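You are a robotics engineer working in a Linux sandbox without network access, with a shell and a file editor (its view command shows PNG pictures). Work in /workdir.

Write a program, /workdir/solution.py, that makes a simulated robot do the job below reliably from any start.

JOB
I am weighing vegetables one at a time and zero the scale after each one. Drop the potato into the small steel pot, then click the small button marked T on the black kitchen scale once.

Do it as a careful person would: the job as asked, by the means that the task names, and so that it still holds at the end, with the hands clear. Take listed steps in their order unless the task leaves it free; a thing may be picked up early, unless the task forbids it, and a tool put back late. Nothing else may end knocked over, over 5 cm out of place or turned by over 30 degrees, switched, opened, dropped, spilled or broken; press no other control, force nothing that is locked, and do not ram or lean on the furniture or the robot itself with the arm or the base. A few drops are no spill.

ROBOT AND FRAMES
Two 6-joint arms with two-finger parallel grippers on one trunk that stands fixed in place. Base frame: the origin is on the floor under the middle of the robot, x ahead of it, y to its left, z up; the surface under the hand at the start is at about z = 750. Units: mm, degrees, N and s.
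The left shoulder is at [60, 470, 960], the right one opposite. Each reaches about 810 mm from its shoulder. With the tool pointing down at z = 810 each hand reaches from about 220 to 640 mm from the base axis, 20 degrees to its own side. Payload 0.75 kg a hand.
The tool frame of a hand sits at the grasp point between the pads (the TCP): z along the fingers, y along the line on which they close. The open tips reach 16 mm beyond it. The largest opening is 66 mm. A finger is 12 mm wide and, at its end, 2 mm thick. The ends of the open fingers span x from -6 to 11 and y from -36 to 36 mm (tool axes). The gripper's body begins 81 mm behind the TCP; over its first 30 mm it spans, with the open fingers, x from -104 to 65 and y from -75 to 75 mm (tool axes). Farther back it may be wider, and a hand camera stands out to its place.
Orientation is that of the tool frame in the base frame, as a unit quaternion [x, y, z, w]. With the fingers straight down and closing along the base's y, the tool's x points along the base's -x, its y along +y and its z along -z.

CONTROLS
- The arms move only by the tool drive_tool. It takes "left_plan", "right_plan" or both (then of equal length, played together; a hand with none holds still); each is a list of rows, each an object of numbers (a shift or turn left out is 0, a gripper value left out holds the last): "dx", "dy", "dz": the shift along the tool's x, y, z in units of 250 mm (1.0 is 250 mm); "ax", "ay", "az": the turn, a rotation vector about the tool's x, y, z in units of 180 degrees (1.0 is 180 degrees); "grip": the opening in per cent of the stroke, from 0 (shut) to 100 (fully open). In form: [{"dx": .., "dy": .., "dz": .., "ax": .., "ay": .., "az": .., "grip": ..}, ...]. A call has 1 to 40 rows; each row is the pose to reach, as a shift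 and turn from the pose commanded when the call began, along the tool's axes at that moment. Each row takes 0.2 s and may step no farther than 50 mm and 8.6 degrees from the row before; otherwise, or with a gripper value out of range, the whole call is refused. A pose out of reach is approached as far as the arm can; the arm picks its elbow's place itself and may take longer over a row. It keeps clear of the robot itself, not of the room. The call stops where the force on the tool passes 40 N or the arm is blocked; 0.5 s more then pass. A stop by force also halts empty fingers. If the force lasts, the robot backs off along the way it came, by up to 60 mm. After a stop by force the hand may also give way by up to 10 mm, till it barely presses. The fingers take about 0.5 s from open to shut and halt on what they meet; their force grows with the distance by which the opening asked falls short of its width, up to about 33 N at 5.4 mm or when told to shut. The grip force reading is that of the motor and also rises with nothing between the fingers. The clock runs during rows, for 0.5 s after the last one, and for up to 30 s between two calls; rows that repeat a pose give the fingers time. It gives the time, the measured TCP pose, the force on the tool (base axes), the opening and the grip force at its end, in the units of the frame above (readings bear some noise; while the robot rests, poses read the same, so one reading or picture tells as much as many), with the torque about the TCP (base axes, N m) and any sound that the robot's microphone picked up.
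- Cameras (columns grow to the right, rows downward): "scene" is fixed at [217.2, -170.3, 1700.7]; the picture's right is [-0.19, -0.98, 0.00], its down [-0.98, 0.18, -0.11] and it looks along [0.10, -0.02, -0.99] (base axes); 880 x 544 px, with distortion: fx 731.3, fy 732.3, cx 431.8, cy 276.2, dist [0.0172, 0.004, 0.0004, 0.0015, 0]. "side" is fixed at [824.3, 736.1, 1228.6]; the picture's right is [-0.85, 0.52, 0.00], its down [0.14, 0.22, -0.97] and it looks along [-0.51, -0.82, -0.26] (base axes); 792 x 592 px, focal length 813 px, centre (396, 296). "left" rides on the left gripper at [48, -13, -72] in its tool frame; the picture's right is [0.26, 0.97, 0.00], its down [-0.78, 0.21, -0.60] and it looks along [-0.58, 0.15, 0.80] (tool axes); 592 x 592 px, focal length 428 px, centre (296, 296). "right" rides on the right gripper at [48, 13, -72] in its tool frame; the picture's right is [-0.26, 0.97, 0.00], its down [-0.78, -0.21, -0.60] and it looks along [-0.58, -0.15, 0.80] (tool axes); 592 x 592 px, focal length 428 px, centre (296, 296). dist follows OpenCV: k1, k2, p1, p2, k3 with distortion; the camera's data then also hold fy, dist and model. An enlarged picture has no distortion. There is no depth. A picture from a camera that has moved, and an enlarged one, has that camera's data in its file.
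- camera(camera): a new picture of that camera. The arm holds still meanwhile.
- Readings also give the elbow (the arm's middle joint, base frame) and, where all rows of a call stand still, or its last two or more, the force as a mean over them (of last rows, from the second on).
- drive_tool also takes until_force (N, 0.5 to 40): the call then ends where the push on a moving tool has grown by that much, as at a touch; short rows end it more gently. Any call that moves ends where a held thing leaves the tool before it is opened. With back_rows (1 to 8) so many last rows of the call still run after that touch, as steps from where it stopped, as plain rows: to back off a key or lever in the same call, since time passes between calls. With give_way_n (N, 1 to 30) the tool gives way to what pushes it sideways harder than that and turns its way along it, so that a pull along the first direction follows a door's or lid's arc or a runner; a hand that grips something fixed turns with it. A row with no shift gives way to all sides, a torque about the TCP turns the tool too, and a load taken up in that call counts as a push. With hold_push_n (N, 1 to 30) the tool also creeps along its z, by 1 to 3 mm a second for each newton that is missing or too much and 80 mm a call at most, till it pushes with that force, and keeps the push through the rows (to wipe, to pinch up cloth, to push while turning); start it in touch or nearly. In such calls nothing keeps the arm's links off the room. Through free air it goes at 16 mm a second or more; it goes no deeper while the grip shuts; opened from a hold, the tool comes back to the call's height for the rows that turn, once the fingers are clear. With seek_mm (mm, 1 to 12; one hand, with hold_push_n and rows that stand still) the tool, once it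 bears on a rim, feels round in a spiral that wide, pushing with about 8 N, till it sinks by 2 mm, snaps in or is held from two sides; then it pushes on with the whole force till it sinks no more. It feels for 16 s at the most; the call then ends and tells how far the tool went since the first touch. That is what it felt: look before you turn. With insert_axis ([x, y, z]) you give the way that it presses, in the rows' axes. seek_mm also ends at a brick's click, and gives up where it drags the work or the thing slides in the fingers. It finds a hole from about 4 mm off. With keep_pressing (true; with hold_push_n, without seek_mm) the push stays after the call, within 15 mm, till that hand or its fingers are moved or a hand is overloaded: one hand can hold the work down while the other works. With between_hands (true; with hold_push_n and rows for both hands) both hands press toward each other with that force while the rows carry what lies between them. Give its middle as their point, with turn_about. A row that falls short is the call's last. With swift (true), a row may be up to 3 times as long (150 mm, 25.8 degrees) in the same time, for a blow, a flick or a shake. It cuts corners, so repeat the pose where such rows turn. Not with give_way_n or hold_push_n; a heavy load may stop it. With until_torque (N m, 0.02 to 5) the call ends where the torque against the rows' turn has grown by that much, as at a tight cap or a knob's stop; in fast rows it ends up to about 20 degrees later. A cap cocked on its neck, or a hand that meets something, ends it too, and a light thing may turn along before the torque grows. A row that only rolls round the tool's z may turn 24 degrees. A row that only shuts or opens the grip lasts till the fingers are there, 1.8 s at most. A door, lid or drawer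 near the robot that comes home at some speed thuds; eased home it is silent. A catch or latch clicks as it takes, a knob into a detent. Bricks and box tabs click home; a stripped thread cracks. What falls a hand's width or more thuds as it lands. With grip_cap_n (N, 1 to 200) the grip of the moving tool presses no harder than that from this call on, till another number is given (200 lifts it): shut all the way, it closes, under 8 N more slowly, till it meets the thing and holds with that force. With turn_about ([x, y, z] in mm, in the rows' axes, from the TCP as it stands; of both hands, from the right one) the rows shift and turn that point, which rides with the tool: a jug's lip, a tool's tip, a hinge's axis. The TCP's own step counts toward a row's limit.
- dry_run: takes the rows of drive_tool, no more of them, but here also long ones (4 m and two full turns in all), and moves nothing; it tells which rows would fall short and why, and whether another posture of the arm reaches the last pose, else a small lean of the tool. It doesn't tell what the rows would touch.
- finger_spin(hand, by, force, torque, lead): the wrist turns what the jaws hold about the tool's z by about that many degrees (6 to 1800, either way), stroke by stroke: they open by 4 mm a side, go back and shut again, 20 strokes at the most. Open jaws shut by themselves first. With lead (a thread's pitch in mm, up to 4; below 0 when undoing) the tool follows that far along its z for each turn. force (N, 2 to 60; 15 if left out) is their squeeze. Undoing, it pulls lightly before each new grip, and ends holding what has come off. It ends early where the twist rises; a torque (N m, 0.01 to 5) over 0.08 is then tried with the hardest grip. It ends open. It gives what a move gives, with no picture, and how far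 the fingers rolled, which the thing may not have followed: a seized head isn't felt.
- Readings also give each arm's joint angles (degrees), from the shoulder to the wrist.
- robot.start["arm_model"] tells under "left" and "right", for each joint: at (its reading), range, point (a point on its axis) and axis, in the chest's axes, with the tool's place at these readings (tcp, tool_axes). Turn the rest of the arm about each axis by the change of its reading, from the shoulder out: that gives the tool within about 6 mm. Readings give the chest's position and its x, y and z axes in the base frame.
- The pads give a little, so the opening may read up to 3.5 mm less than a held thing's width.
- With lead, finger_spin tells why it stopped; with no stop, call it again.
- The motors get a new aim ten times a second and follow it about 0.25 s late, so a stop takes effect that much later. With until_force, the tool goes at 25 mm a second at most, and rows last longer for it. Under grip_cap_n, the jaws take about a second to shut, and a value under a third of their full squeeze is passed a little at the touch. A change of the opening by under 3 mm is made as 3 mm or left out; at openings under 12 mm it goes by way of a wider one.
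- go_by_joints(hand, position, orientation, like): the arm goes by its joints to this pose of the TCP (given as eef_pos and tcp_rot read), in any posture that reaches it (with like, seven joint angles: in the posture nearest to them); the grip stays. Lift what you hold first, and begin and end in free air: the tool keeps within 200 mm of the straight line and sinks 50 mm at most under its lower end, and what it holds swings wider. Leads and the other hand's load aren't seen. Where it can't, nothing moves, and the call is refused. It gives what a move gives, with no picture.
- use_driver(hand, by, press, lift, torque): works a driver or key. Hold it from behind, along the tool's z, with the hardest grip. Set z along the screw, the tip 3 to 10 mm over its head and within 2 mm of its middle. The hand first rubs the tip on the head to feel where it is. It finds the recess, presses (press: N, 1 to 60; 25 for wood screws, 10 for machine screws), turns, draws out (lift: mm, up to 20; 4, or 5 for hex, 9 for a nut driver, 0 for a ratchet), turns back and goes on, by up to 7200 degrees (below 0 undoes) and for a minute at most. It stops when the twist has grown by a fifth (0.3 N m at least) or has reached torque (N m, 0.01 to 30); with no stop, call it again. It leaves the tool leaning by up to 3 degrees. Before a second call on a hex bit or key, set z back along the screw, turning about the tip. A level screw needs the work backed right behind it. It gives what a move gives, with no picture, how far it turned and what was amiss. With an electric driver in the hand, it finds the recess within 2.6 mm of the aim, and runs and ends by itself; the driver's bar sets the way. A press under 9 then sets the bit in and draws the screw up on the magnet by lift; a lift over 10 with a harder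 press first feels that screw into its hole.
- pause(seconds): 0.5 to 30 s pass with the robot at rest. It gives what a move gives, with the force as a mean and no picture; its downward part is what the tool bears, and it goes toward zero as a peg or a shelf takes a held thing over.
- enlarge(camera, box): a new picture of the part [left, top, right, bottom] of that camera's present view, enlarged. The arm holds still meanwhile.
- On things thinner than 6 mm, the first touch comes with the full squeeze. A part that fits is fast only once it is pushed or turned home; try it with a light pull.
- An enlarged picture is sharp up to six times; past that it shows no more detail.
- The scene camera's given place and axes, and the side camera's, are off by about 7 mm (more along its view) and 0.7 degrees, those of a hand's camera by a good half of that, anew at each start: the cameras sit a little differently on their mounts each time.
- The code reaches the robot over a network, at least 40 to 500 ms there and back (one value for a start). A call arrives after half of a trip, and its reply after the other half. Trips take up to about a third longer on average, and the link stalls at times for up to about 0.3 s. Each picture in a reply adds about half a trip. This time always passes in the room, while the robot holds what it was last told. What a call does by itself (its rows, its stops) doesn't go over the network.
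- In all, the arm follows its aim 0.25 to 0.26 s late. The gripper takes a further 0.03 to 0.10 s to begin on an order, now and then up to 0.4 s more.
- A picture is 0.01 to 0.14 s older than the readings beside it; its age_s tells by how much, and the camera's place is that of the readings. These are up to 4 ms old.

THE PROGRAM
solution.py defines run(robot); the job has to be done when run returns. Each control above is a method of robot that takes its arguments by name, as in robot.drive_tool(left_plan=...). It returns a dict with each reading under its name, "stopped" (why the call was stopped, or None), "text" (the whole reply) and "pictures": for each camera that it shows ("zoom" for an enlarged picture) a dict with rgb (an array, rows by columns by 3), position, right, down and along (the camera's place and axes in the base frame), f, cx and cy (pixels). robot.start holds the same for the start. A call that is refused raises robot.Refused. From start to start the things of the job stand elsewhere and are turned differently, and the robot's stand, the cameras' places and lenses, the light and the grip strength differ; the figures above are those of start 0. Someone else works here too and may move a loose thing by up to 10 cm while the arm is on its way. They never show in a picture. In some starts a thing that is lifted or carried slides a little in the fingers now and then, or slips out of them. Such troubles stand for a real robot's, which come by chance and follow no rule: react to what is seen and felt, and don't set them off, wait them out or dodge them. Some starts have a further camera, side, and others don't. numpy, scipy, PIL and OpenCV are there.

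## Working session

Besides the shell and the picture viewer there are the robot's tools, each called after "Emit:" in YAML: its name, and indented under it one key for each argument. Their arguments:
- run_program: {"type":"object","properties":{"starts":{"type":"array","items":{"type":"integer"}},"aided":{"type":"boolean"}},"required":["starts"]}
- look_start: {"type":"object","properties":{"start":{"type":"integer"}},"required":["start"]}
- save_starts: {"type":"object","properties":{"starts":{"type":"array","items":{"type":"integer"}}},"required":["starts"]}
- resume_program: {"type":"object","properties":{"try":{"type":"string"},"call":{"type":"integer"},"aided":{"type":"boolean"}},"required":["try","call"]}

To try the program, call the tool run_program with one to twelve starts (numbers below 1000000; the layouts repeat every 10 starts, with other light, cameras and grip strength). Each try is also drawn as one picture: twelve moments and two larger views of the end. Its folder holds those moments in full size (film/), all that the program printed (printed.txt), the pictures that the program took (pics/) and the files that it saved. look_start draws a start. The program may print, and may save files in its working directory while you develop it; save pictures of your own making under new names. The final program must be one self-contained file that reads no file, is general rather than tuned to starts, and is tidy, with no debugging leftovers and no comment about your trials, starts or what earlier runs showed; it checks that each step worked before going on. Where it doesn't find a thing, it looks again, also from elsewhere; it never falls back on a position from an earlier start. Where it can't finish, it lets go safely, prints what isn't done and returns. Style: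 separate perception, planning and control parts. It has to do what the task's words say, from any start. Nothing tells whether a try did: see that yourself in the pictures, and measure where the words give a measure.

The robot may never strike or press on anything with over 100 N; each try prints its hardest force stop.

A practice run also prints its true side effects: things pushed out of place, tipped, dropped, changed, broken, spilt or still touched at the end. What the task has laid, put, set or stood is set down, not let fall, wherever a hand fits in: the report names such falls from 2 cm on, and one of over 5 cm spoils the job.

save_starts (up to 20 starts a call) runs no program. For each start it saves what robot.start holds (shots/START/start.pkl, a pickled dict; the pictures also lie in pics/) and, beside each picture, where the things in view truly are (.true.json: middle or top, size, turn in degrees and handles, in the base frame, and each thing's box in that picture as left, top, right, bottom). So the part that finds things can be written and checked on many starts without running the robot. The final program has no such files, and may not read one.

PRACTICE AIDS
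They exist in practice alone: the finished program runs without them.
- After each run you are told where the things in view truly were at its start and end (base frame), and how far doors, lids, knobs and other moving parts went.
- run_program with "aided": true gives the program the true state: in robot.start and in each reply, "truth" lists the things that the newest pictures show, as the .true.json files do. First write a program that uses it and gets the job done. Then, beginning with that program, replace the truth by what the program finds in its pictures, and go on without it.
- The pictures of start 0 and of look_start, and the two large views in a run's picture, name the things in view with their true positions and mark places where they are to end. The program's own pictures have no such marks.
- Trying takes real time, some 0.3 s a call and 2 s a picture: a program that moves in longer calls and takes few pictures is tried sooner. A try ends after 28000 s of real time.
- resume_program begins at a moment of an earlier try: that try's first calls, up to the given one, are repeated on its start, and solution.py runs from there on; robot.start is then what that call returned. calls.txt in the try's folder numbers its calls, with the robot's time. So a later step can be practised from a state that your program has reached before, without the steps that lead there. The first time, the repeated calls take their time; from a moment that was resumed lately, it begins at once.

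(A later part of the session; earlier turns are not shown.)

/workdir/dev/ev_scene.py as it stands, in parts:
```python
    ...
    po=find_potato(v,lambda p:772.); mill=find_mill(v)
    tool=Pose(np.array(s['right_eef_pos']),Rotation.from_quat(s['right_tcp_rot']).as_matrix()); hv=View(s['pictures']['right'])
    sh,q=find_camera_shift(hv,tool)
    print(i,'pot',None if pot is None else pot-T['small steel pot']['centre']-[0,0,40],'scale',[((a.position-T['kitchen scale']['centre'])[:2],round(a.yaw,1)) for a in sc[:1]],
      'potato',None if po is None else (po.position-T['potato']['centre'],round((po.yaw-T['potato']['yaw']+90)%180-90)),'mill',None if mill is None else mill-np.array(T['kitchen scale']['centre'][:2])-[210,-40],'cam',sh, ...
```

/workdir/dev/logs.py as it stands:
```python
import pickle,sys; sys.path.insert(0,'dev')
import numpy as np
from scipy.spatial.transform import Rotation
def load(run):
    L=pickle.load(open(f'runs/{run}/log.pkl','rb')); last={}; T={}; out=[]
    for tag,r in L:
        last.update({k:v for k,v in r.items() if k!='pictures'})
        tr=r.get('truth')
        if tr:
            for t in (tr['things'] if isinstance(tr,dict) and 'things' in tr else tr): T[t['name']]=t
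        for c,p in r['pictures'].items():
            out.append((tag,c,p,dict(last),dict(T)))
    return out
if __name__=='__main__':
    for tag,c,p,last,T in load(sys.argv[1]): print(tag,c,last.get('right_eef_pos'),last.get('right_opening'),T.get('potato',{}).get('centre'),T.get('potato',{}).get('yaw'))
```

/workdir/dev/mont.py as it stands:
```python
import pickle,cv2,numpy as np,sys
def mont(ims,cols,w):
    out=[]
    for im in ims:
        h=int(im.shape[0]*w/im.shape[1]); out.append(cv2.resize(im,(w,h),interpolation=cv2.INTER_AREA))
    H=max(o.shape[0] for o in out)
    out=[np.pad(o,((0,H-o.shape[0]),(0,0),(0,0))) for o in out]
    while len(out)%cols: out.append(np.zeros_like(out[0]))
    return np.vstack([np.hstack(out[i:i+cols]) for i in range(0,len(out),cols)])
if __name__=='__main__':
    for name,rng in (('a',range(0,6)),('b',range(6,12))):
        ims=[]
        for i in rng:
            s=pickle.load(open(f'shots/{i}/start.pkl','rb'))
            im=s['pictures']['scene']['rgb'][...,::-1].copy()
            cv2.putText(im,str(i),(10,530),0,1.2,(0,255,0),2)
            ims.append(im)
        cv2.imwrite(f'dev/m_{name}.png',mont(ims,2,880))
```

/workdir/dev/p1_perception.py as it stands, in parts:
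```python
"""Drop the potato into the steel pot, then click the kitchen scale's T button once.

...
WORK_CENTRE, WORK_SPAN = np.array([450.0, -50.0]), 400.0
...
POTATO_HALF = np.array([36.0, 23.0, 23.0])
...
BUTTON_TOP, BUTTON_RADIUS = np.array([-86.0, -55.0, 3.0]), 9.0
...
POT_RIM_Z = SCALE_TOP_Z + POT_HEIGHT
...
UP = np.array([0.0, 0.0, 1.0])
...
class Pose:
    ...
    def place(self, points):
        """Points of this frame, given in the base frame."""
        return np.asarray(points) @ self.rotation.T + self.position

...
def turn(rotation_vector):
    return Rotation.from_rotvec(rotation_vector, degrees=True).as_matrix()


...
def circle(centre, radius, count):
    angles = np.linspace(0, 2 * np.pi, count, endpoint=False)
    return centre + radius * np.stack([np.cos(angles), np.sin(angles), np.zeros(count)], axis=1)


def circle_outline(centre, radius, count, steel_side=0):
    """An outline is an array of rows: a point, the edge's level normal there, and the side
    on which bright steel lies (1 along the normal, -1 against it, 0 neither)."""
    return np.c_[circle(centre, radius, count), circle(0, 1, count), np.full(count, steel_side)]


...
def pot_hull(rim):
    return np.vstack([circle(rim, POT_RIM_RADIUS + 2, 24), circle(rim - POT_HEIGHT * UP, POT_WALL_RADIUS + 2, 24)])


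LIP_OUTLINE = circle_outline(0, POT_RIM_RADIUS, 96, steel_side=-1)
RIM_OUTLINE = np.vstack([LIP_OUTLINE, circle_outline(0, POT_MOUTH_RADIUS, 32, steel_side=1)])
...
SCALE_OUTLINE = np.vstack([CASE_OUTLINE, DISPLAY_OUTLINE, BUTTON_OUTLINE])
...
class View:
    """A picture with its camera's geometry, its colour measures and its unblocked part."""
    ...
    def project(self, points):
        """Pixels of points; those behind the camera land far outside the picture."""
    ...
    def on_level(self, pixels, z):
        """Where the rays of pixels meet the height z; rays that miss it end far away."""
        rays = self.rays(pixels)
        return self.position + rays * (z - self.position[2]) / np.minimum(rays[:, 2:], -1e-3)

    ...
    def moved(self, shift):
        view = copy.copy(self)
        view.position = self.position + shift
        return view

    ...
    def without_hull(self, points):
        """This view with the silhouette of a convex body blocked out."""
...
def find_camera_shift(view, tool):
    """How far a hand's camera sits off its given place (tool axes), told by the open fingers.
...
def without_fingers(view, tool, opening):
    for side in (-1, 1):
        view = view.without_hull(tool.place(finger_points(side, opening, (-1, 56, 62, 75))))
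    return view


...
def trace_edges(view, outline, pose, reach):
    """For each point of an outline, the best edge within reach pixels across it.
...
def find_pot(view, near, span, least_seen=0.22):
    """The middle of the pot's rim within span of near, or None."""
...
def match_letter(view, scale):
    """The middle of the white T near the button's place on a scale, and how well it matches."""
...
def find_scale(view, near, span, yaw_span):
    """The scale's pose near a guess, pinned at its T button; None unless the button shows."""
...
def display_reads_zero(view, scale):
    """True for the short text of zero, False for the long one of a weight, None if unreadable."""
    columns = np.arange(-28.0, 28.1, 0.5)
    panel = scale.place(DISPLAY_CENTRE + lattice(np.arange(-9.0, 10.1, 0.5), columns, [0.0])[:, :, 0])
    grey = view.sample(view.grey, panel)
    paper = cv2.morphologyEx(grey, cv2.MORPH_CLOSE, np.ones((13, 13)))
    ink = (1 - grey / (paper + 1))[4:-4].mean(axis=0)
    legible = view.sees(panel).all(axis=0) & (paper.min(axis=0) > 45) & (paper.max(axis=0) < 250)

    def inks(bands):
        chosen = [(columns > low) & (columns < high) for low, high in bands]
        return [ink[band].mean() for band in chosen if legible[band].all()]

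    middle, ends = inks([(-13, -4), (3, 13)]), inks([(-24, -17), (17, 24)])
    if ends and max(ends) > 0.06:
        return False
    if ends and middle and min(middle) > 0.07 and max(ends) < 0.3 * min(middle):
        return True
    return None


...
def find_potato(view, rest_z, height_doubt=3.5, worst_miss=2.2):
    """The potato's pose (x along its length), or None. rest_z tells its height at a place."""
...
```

View /workdir/dev/v.png

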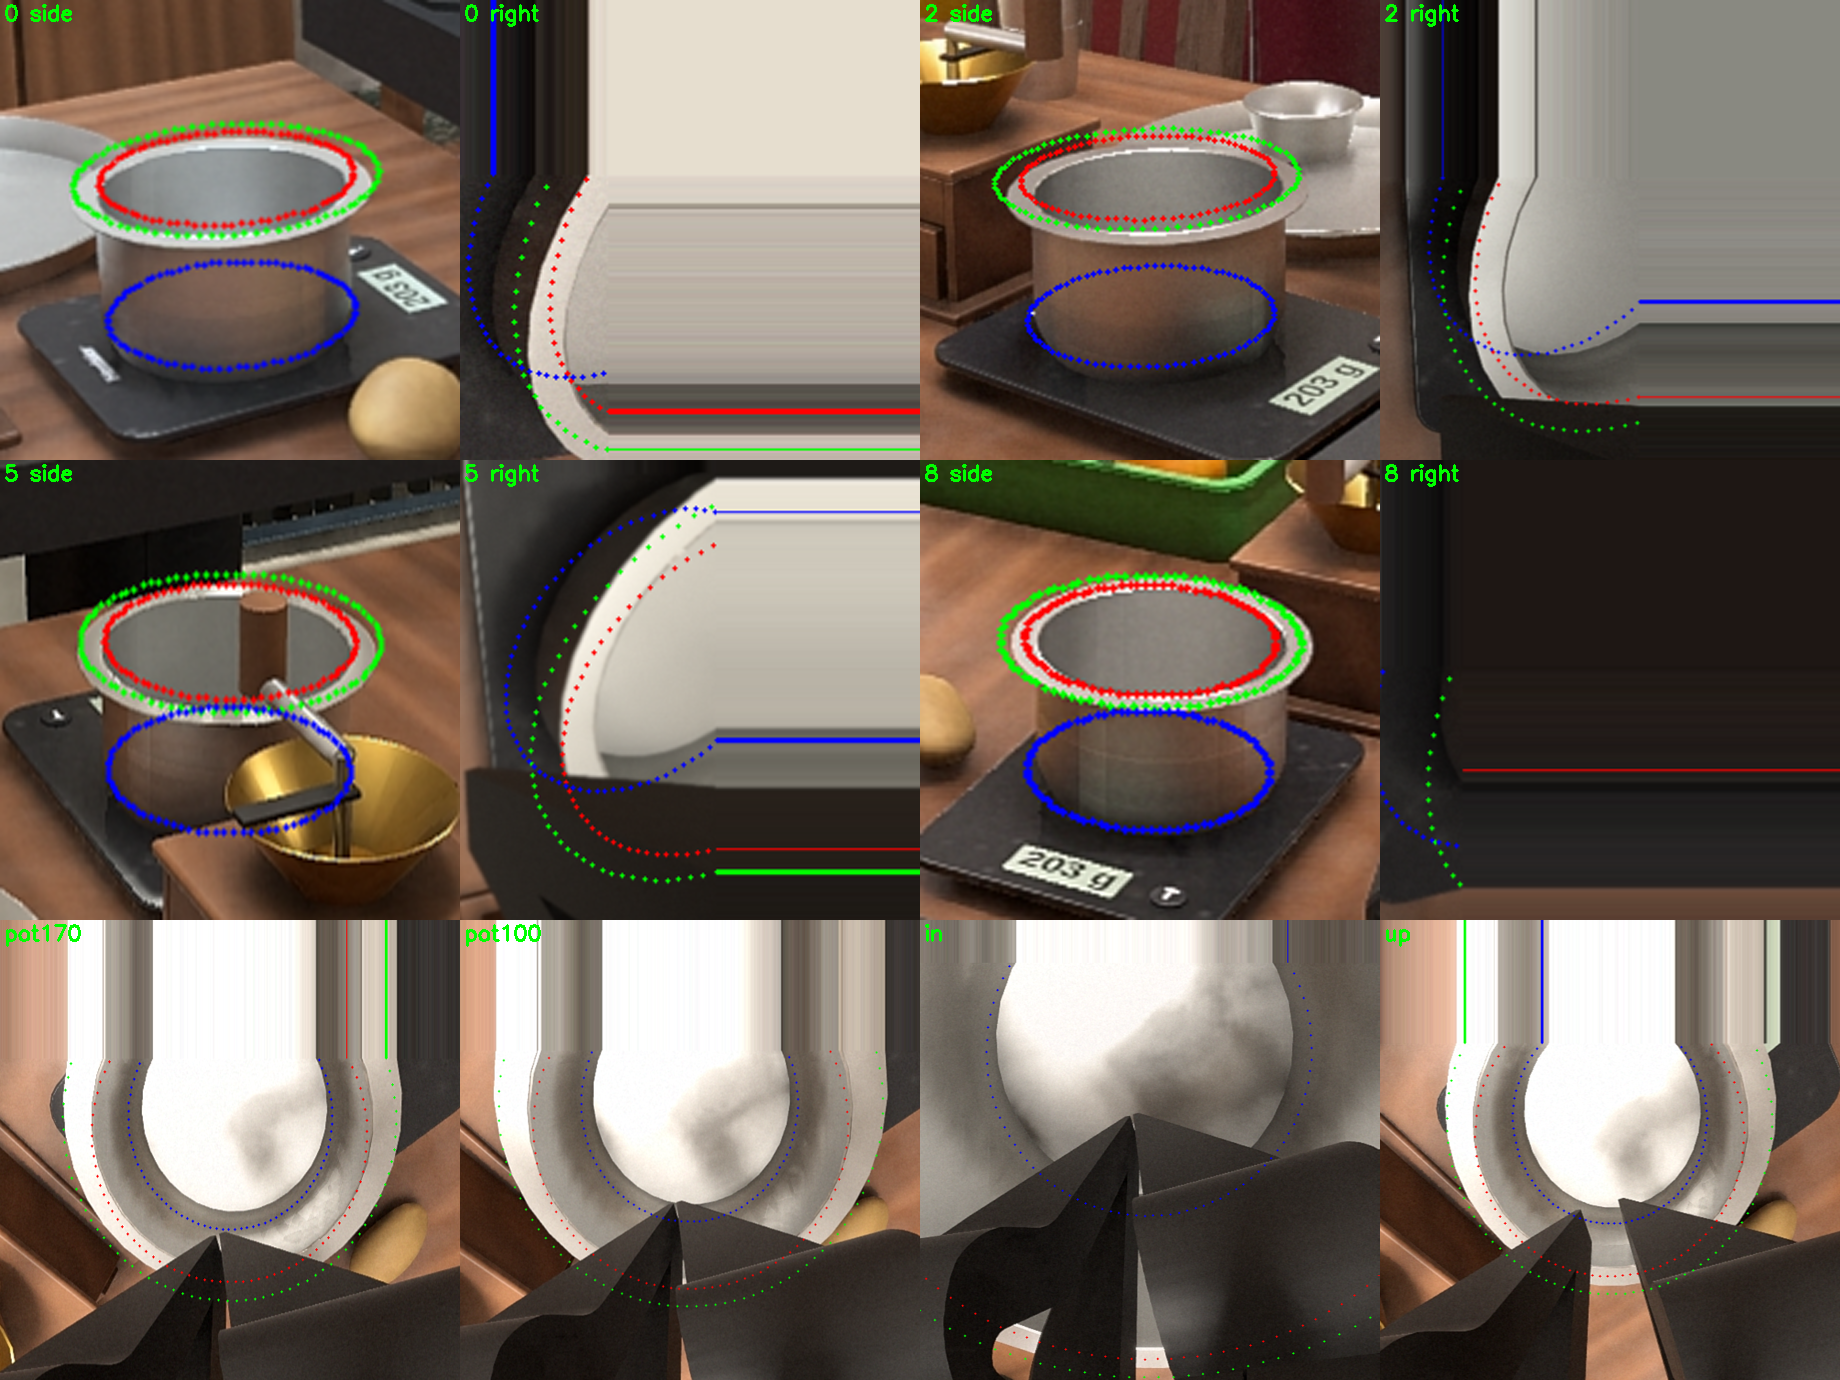

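```bash
cd /workdir && sed -i 's/^POT_RIM_RADIUS, POT_MOUTH_RADIUS, POT_WALL_RADIUS = .*/POT_RIM_RADIUS, POT_MOUTH_RADIUS = 77.5, 64.5/; s/POT_WALL_RADIUS + 2/POT_MOUTH_RADIUS + 2/' dev/p1_perception.py && python dev/ev_scene.py 0 1 2 3 4 5 6 7 8 9 10 11 12 13 14 15 16 17 18 19 | sed 's/array//g; s/np.float64//g' && python - <<'E'
import sys,json,pickle; sys.path.insert(0,'dev')
from p1_perception import *
out=[]
for i in range(20):
    s=pickle.load(open(f'shots/{i}/start.pkl','rb')); v=View(s['pictures']['scene'])
    p=find_pot(v,np.r_[WORK_CENTRE,POT_RIM_Z],WORK_SPAN)
    if p is None: continue
    r=[]
    for o in (LIP_OUTLINE,circle_outline(0,64.5,96,1)):
        e,n,d,iv=trace_edges(v,o,Pose(p,np.eye(3)),3.0); ok=np.isfinite(d)
        r.append(np.median(np.linalg.norm(v.on_level(e[ok],848.)[:,:2]-p[:2],axis=1)))
    out.append(r)
print(np.round(out,1).T,np.median(out,0))
E
```

```text
0 pot [12.4 -9.9  7.4] scale [(([ 15. , -10.5]), (0.1))] potato (([ 14.7, -10.1,  -0.1]), 15) mill None cam [-4.   0.8  0.4] 0.95 t 0.3 0.6
1 pot [-25.9  22.7  -0.1] scale [(([-27.9,  21. ]), (-0.3))] potato (([-23.5,  21.7,  -0.1]), 18) mill [-30.4  23.6] cam [-3.4  0.5 -1.5] 0.73 t 0.2 0.6
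2 pot [-2.4 -0.1 -0. ] scale [(([-0.1, -0. ]), (0.9))] potato (([-4.8, -0.5, -0. ]), 18) mill [-1.3  2.6] cam [-4.6 -0.4  4.6] 0.77 t 0.2 0.6
3 pot [ -2.6 -10.2  -0. ] scale [(([ -1.1, -10.9]), (-0.4))] potato (([ -3.8, -11.3,  -0.2]), 17) mill [ -1.3 -11.6] cam [0.6 1.3 1.4] 0.98 t 0.2 0.6
4 pot [13.8  3.2  3.3] scale [(([14.4,  4.5]), (-0.2))] potato (([15.5,  6.4, -0.1]), 15) mill None cam [-0.4 -0.2  1.8] 0.98 t 0.3 0.6
5 pot [-7.7  6.2  6.3] scale [(([-7.6,  7.7]), (0.0))] potato (([-4.3,  8.1, -0.1]), 14) mill [-1.3  6.6] cam [-2.7 -1.2  6.1] 0.8 t 0.2 0.6
6 pot [11.8  6.6  1.1] scale [(([14.9,  6.9]), (0.2))] potato (([13.5,  7.7, -0. ]), 19) mill [14.5  7.2] cam [-0.3  1.8 -2.5] 0.97 t 0.2 0.5
7 pot [15.5  8.2  7.2] scale [(([18.5,  8.5]), (0.3))] potato (([17.5, 11.9,  0.2]), 22) mill [22.9  8.9] cam [ 3.3  3.4 -5.6] 0.92 t 0.2 0.6
8 pot [-10.1  16.9   0. ] scale [(([-10.9,  19. ]), (1.1))] potato (([-10.6,  16.7,  -0.1]), 23) mill [-12.   19.3] cam [-2.5 -1.5 -2.2] 0.98 t 0.3 0.6
9 pot [-12.5   8.5  -0.1] scale [(([-16.6,   9.8]), (0.6))] potato (([-11.6,   9. ,  -0. ]), 19) mill [-12.3   9.7] cam [ 4.8  0.6 -5.3] 0.86 t 0.2 0.6
10 pot [-11.5  -1.1  -0. ] scale [(([-8.7, -1. ]), (-0.3))] potato (([-9.1, -1.7, -0.2]), 14) mill [-12.6  -1.5] cam [1.5 5.5 1.8] 0.92 t 0.3 0.6
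11 pot [6.9 4.9 7.4] scale [] potato (([7.1, 8.3, 0.1]), 21) mill [13.9  3.7] cam [-4.5 -1.2  1.4] 0.95 t 0.3 0.7
12 pot [-7.1  8.  -0. ] scale [(([-12.6,   8.1]), (-0.2))] potato (([-8.1,  7. ,  0. ]), 15) mill [-7.8  8.5] cam [-0.6 -0.6  0.7] 0.92 t 0.2 0.6
13 pot [ -0.6 -15.5  -0.2] scale [(([  1.7, -18.6]), (1.3))] potato (([ -3.4, -17.7,  -0.1]), 21) mill [  0.4 -13. ] cam [-0.4 -1.9  3.3] 0.98 t 0.2 0.7
14 pot [ 5.5 -8.3  5.7] scale [(([  7. , -10.9]), (0.0))] potato (([ 6.3, -8.3,  0.1]), 22) mill [ 12.4 -11.3] cam [ 2.9  0.  -2.3] 0.66 t 0.2 0.6
15 pot [ 1.3  6.8 -0.1] scale [(([2.6, 5.7]), (-0.6))] potato (([ 2.5,  5.1, -0.2]), 18) mill [ 8.4 11.5] cam [-5.1  2.5  3.4] 0.61 t 0.2 0.6
16 pot [-3.8 -7.8 -0.1] scale [(([-3.8, -7.9]), (0.3))] potato (([-3.1, -9.5, -0.3]), 14) mill None cam [ 5.5  6.5 -1.8] 0.48 t 0.2 0.5
17 pot [-0.5  5.1  3.4] scale [(([-0.2,  4.8]), (0.3))] potato (([-2.,  7.,  0.]), 21) mill [3.7 6.8] cam [-0.7  1.2 -0.7] 0.91 t 0.2 0.6
18 pot [-3.7 -9.5 -0.1] scale [(([ -1. , -10.3]), (-0.2))] potato (([ -5.7, -10.5,  -0.2]), 19) mill [-2.5 -8.1] cam [-2.6  0.3 -0.3] 0.86 t 0.2 0.5
19 pot [-12.    7.5  -0. ] scale [] potato (([-7.8,  9.1, -0. ]), 20) mill [-14.5   5.2] cam [-2.5  0.  -2.1] 0.97 t 0.2 0.7
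[[78.4 75.7 77.5 77.5 78.  78.5 77.8 78.8 76.2 76.9 76.9 79.1 76.9 76.9
  78.3 76.8 76.4 78.1 76.9 76.6]
 [65.8 61.9 63.8 63.7 62.1 64.4 64.9 66.  63.2 63.3 63.3 66.4 63.  63.9
  66.1 63.8 63.8 63.3 63.2 62.8]] [77.19704626 63.76877041]
```

```bash
cd /workdir && sed -i 's/^POT_RIM_RADIUS, POT_MOUTH_RADIUS = .*/POT_RIM_RADIUS, POT_MOUTH_RADIUS = 77.3, 63.8/' dev/p1_perception.py && cat > dev/ev_hand.py <<'E'
import sys,time; sys.path.insert(0,'dev')
from logs import *
from p1_perception import *
from mont import mont
np.set_printoptions(precision=1,suppress=True,linewidth=200)
ims=[]; rng=np.random.default_rng(0)
def dots(im,v,P,c):
    for q in v.project(P): cv2.circle(im,tuple(np.round(np.clip(q,-999,1999)).astype(int)),2,c,-1)
for run in sys.argv[1:]:
  L=load(run); sh=None
  for tag,c,p,last,T in L:
    if c!='right' or tag=='start': continue
    tool=Pose(np.array(last['right_eef_pos']),Rotation.from_quat(last['right_tcp_rot']).as_matrix())
    v=View(p)
    if sh is None: sh,q=find_camera_shift(v,tool); print(run,sh,q)
    v=without_fingers(v.moved(tool.rotation@sh),tool,last['right_opening'])
    rim=np.array(T['small steel pot']['centre'])+[0,0,40]; S=Pose(np.r_[T['kitchen scale']['centre'][:2],768.],np.eye(3))
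    t0=time.time(); pot=find_pot(v,rim+np.r_[rng.normal(0,10,2),0],130); t1=time.time()
    v2=v if pot is None else v.without_hull(pot_hull(pot))
    sc=find_scale(v2,Pose(S.position+np.r_[rng.normal(0,12,2),0],turn(rng.normal(0,2)*UP)),60,9); t2=time.time()
    po=find_potato(v,lambda p:T['potato']['centre'][2])
    im=p['rgb'][...,::-1].copy()
    if pot is not None: dots(im,v,pot+RIM_OUTLINE[:,:3],(0,200,0))
    if sc is not None: dots(im,v,sc.place(SCALE_OUTLINE[:,:3]),(0,0,255))
    if po is not None: dots(im,v,po.place(circle(0,1,30)*POTATO_HALF),(255,0,0))
    cv2.putText(im,tag,(5,580),0,1.2,(0,255,0),2); ims.append(im)
    print(f'{tag:9s}','pot',None if pot is None else pot-rim,'btn',None if sc is None else (sc.place(BUTTON_TOP)-S.place(BUTTON_TOP),round(sc.yaw,1),round(match_letter(v2,sc)[1],2),display_reads_zero(v2,sc)),'potato',None if po is None else (po.position-T['potato']['centre'],round((po.yaw-T['potato']['yaw']+90)%180-90)),'t %.1f %.1f'%(t1-t0,t2-t1))
cv2.imwrite('dev/v.png',mont(ims,8,240))
E
python dev/ev_hand.py 004_start9 004_start0 | sed 's/array//g; s/np.float64//g'
```

```text
004_start9 [ 6.3  0.  -5.5] 0.703125
p200      pot None btn None potato (([ 8.5, -3. , -0.1]), 14) t 0.1 0.1
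p130      pot None btn None potato (([ 6.5, -2.1, -0.5]), 14) t 0.1 0.1
p70       pot None btn None potato (([ 5.1, -1. , -0.7]), 15) t 0.1 0.1
p35       pot None btn None potato (([ 4. , -0.2, -1.4]), 15) t 0.2 0.1
p0        pot None btn None potato (([ 3.7,  1.1, -3.3]), 17) t 0.0 0.1
closed    pot None btn None potato (([ 3.5,  1. , -3.3]), 17) t 0.0 0.1
lift      pot None btn None potato (([ 4.9,  0.4, -3.3]), 16) t 0.1 0.2
pot170    pot [ 3.8 -5.7 -0.7] btn None potato (([ 3.2, -3.1, -3.9]), 17) t 0.1 0.1
pot130    pot [ 3.2 -4.2 -0.7] btn None potato (([ 3.9, -3. , -3.8]), 15) t 0.1 0.1
pot100    pot [ 2.6 -3.5 -0.2] btn None potato (([ 3.3, -3.5, -3.5]), 16) t 0.1 0.1
in        pot None btn None potato (([ 2.7, -3. , -3.7]), 16) t 0.2 0.2
released  pot [ 5.4 -0.8 -1.7] btn None potato (([ 2.6, -2.8, -2. ]), 17) t 0.1 0.1
up        pot [ 4.  -5.3 -0.4] btn None potato (([ 5.6, -5.6, -1.1]), 16) t 0.1 0.1
b130      pot None btn (([ 3.1, -4.4, -1.5]), (-0.9), 0.88, None) potato None t 0.1 0.2
b80       pot None btn (([ 1.1, -2.2, -0.5]), (0.5), 0.99, False) potato None t 0.1 0.2
b45       pot None btn (([-1.5, -0.8,  2.3]), (0.6), 0.9, False) potato None t 0.1 0.2
press     pot None btn None potato None t 0.0 0.2
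after     pot None btn (([ 2.7, -3.7, -0.2]), (0.4), 0.94, None) potato None t 0.1 0.2
004_start0 [-3.8  0.7  0.7] 0.921875
p200      pot None btn None potato (([-4.5,  0.5, -0.1]), 10) t 0.2 0.1
p130      pot None btn None potato (([-2.7, -2.2, -0.9]), 12) t 0.1 0.2
p70       pot None btn None potato (([-2.3, -2.8, -1.5]), 12) t 0.2 0.1
p35       pot None btn None potato (([-2.4, -2.7, -1.5]), 13) t 0.2 0.1
p0        pot None btn None potato (([-1.3, -4.5, -2.4]), 12) t 0.1 0.2
closed    pot None btn None potato (([-0.9, -2.7,  0.4]), 13) t 0.0 0.2
lift      pot None btn None potato (([-4.2, -0.4, -0.5]), 11) t 0.2 0.2
pot170    pot [-4.   0.2 -0.9] btn None potato None t 0.2 0.1
pot130    pot [-3.1 -0.1 -0.8] btn None potato None t 0.2 0.2
pot100    pot [-2.6 -0.7 -0.7] btn None potato None t 0.2 0.1
in        pot None btn None potato None t 0.2 0.1
released  pot None btn None potato None t 0.1 0.2
up        pot [-3.3 -0.1 -0.6] btn None potato None t 0.1 0.1
b130      pot None btn (([-4.2,  1.5,  0.2]), (-5.2), 0.89, False) potato None t 0.2 0.2
b80       pot None btn (([-2.8, -0.4,  1.5]), (-5.9), 0.99, False) potato None t 0.1 0.2
b45       pot None btn (([-1. , -1.8, -1.9]), (-6.2), 0.88, None) potato None t 0.0 0.2
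press     pot None btn None potato None t 0.0 0.2
after     pot None btn (([-3.3,  0.3,  2. ]), (-5.3), 0.92, True) potato None t 0.1 0.2
```

View /workdir/dev/v.png

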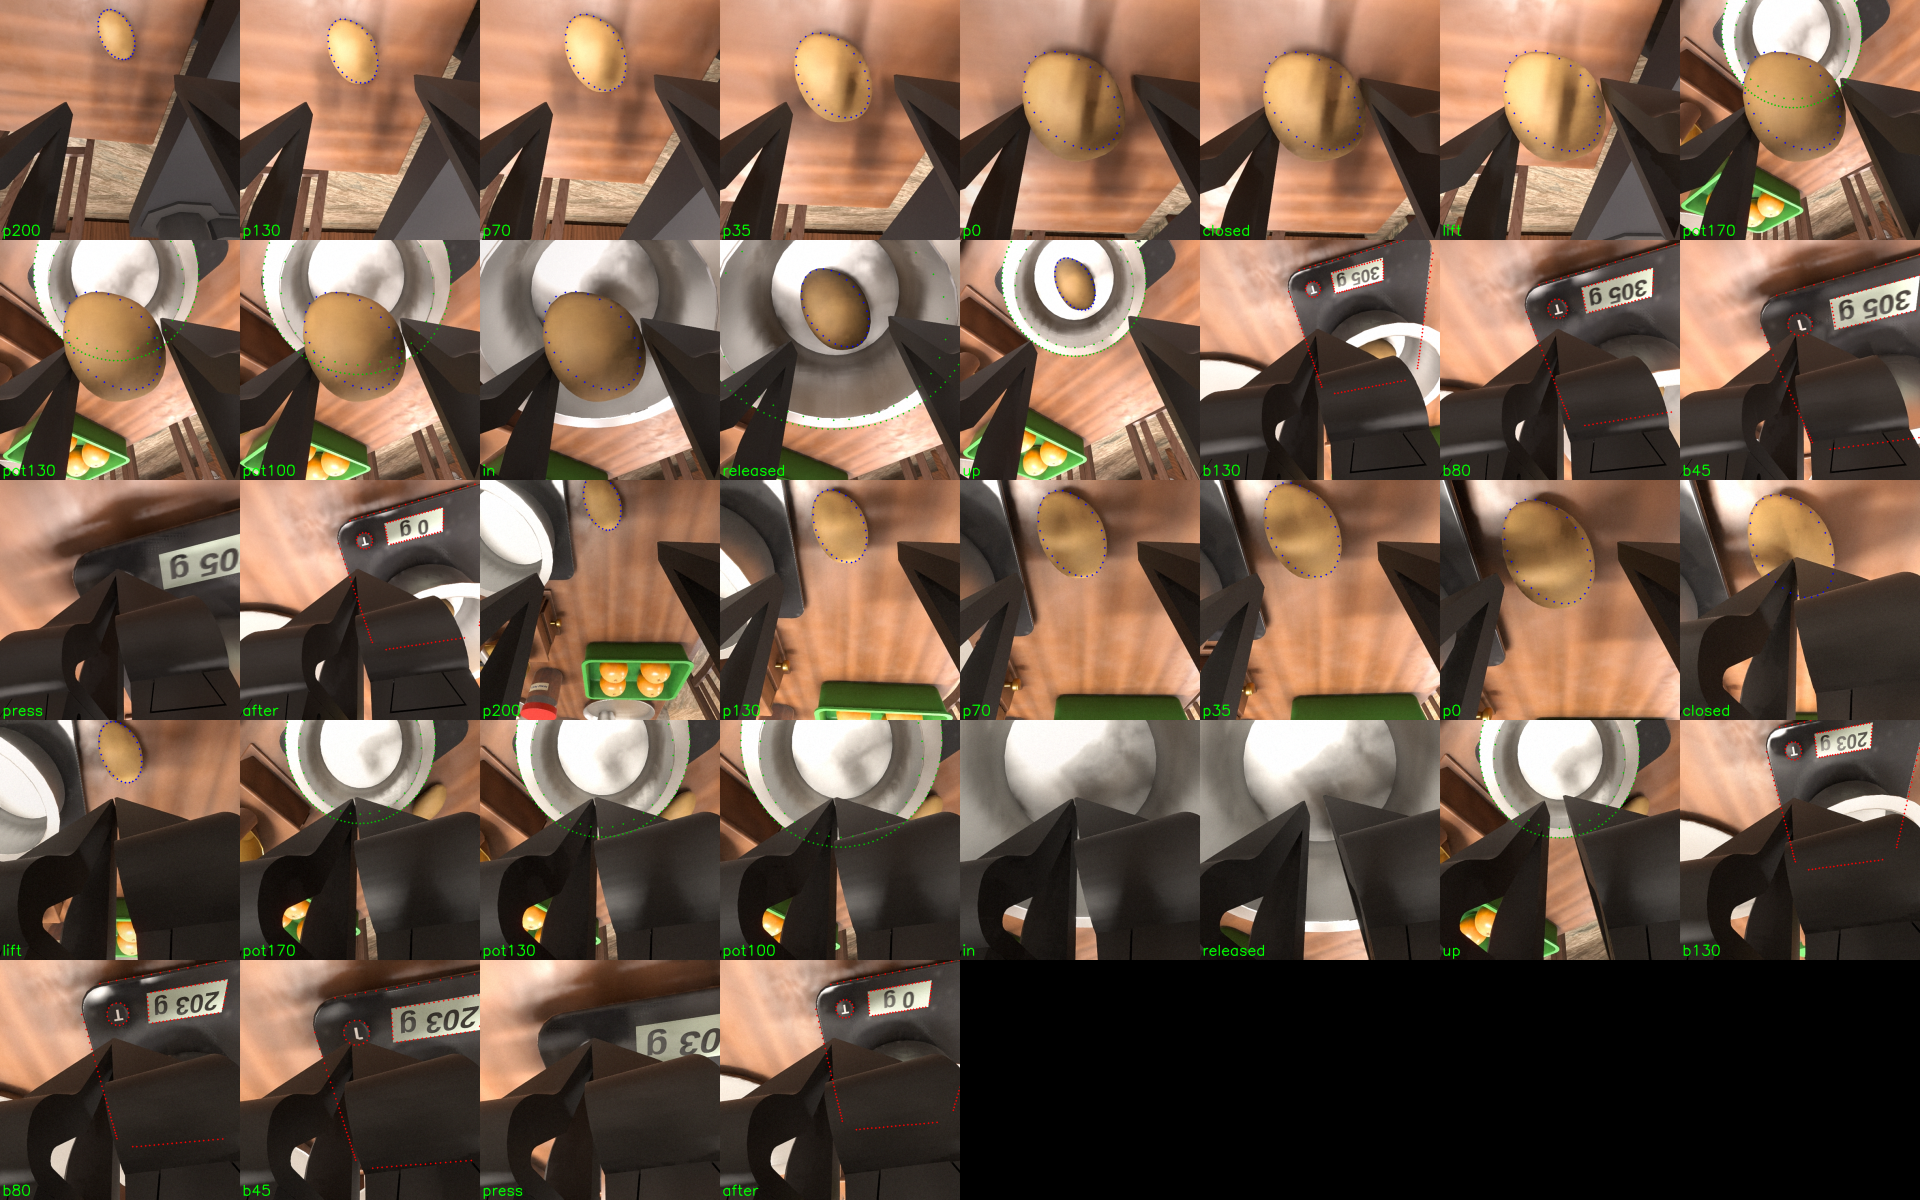

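```bash
cd /workdir && sed -i 's/ & (paper.min(axis=0) > 45) & (paper.max(axis=0) < 250)/ \& (paper.min(axis=0) > 45)/' dev/p1_perception.py && python dev/ev_hand.py 003_start0 003_start2 003_start4 003_start5 | sed 's/array//g; s/np.float64//g'
```

```text
003_start0 [-4.   1.1  1. ] 0.96875
look      pot [-9.4 -7.6 -0.3] btn (([-12.5,   1.8,  -4.4]), (-4.7), 0.74, False) potato (([ 3.2, -4.9, -0. ]), 12) t 0.2 0.2
look_tilt pot [-15.5  -9.8  -0.7] btn (([-10.3,  -1.1,  -6.3]), (-4.8), 0.62, False) potato (([ 5.5, -8.3, -0.2]), 8) t 0.2 0.2
look45    pot [ 0.8 -7.1 -0.6] btn (([-3.6,  3.6, -1.3]), (-4.9), 0.91, False) potato (([11.9, -3.9, -0. ]), 3) t 0.2 0.2
look90    pot [ 5.  -0.9  0.5] btn (([-0.3,  9.6,  0.2]), (-4.7), 0.93, False) potato None t 0.1 0.2
look-45   pot [-11.8  -3.7  -0.4] btn (([-15. ,   2.8,  -7.1]), (-4.4), 0.75, None) potato (([-1.5, -2.8,  0.1]), 4) t 0.2 0.2
pot       pot [-4.   0.8 -1.1] btn None potato None t 0.2 0.2
b1        pot [ 0.8 -9.3 -0.9] btn (([-4. ,  2.1,  0.1]), (-4.9), 0.9, False) potato None t 0.2 0.2
b2        pot [  2.8 -11.3  -2.2] btn (([-2.9,  0.6, -1.2]), (-5.1), 0.99, False) potato None t 0.2 0.2
b3        pot None btn (([-0.6, -1.1, -1.9]), (-5.4), 0.99, False) potato None t 0.2 0.2
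003_start2 [-4.7 -0.6  4.3] 0.90625
look      pot [-1.2  7.8  1.6] btn (([-2.2, 13.9, -1.8]), (-2.3), 0.85, False) potato None t 0.2 0.2
look_tilt pot [-4.3  7.4  0.8] btn (([-5.2, 13.6, -2.4]), (-1.3), 0.79, False) potato None t 0.1 0.2
look45    pot [3.5 6.3 5.2] btn (([ 3.5, 12.7,  1.7]), (-2.1), 0.94, False) potato None t 0.2 0.2
look90    pot [6.3 8.7 3.7] btn (([ 6.2, 14.5,  0.9]), (-1.9), 0.94, False) potato (([16.6, 17.9,  0.5]), 25) t 0.1 0.2
look-45   pot [-3.5  7.9 -0.4] btn (([-4. , 12.9, -7.3]), (-1.9), 0.83, None) potato (([9.3, 8.3, 0.1]), 3) t 0.2 0.2
pot       pot [ 0.7  8.4 -0.7] btn None potato (([7.4, 8.8, 0.1]), 19) t 0.2 0.2
b1        pot [-0.2  3.6  3.8] btn (([0.1, 9.5, 1.4]), (-2.0), 0.93, False) potato None t 0.2 0.2
b2        pot [0.6 1.7 2.9] btn (([-1.1,  8.2,  0.6]), (-2.0), 0.99, False) potato None t 0.2 0.2
b3        pot None btn (([-1. ,  6.8, -1. ]), (-2.3), 0.99, None) potato None t 0.2 0.2
003_start4 [-0.5 -0.2  1.6] 0.875
look      pot [ 3.3 -0.2  4.3] btn (([ 1.2,  9.1, -0.4]), (-4.2), 0.76, False) potato (([19.8,  8.8, -0. ]), 18) t 0.1 0.2
look_tilt pot [0.3 3.7 6.1] btn (([ 0.1, 13.9,  1.3]), (-3.6), 0.69, False) potato None t 0.2 0.2
look45    pot [11.1 -3.2  4.9] btn (([10.2,  5.4,  0.4]), (-3.9), 0.93, False) potato (([27.2,  7.1,  0.2]), 14) t 0.2 0.2
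look90    pot [15.8  0.5  1.1] btn (([14.3,  8.8, -3.6]), (-3.9), 0.93, False) potato (([29.7,  5.3, -0.7]), 10) t 0.2 0.2
look-45   pot [-2.4  3.   2.1] btn (([-4.1, 12.4, -6.4]), (-4.5), 0.76, None) potato None t 0.2 0.2
pot       pot [2.7 5.8 0.2] btn None potato (([13.7, 11.3,  0.4]), 21) t 0.1 0.2
b1        pot [2.7 0.6 5. ] btn (([3.1, 7.9, 1.1]), (-3.4), 0.94, False) potato None t 0.1 0.2
b2        pot [1.1 1.7 4.2] btn (([0.9, 9.1, 0.6]), (-3.3), 0.99, False) potato None t 0.2 0.2
b3        pot None btn (([ 0.2,  7.9, -0.6]), (-3.3), 0.97, None) potato None t 0.1 0.2
003_start5 [-2.6 -1.2  6.8] 0.921875
look      pot [-1.3 11.4  0.2] btn (([ 3.1,  5.6, -3.7]), (3.4), 0.87, False) potato None t 0.1 0.2
look_tilt pot [-1.  11.6 -0.2] btn (([ 3.6,  5. , -2.6]), (3.8), 0.81, False) potato None t 0.2 0.2
look45    pot [-6.2  8.8  1.6] btn (([-1.8,  3.8,  1. ]), (3.5), 0.92, False) potato (([-10.9,  16. ,  -0.3]), 11) t 0.1 0.2
look90    pot [-6.4  2.7 -0.1] btn (([-2.8, -2.3, -2.3]), (3.4), 0.93, False) potato (([-12.8,   9. ,  -1.1]), 9) t 0.2 0.2
look-45   pot [ 2.2 10.3  0.4] btn (([ 7.4,  3.3, -6. ]), (3.4), 0.83, None) potato None t 0.1 0.2
pot       pot [-0.4  2.3 -1.1] btn None potato None t 0.2 0.2
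b1        pot [-6.4  9.3  1.6] btn (([-0.5,  3.3, -0.4]), (3.8), 0.92, False) potato None t 0.1 0.2
b2        pot [-3.4  6.3 -0.3] btn (([ 0.6,  2.9, -1.3]), (4.0), 0.97, None) potato None t 0.1 0.2
b3        pot [-3.8  5.1 -0.2] btn (([ 1.8,  1.8, -3.1]), (3.4), 0.97, None) potato None t 0.2 0.2
```

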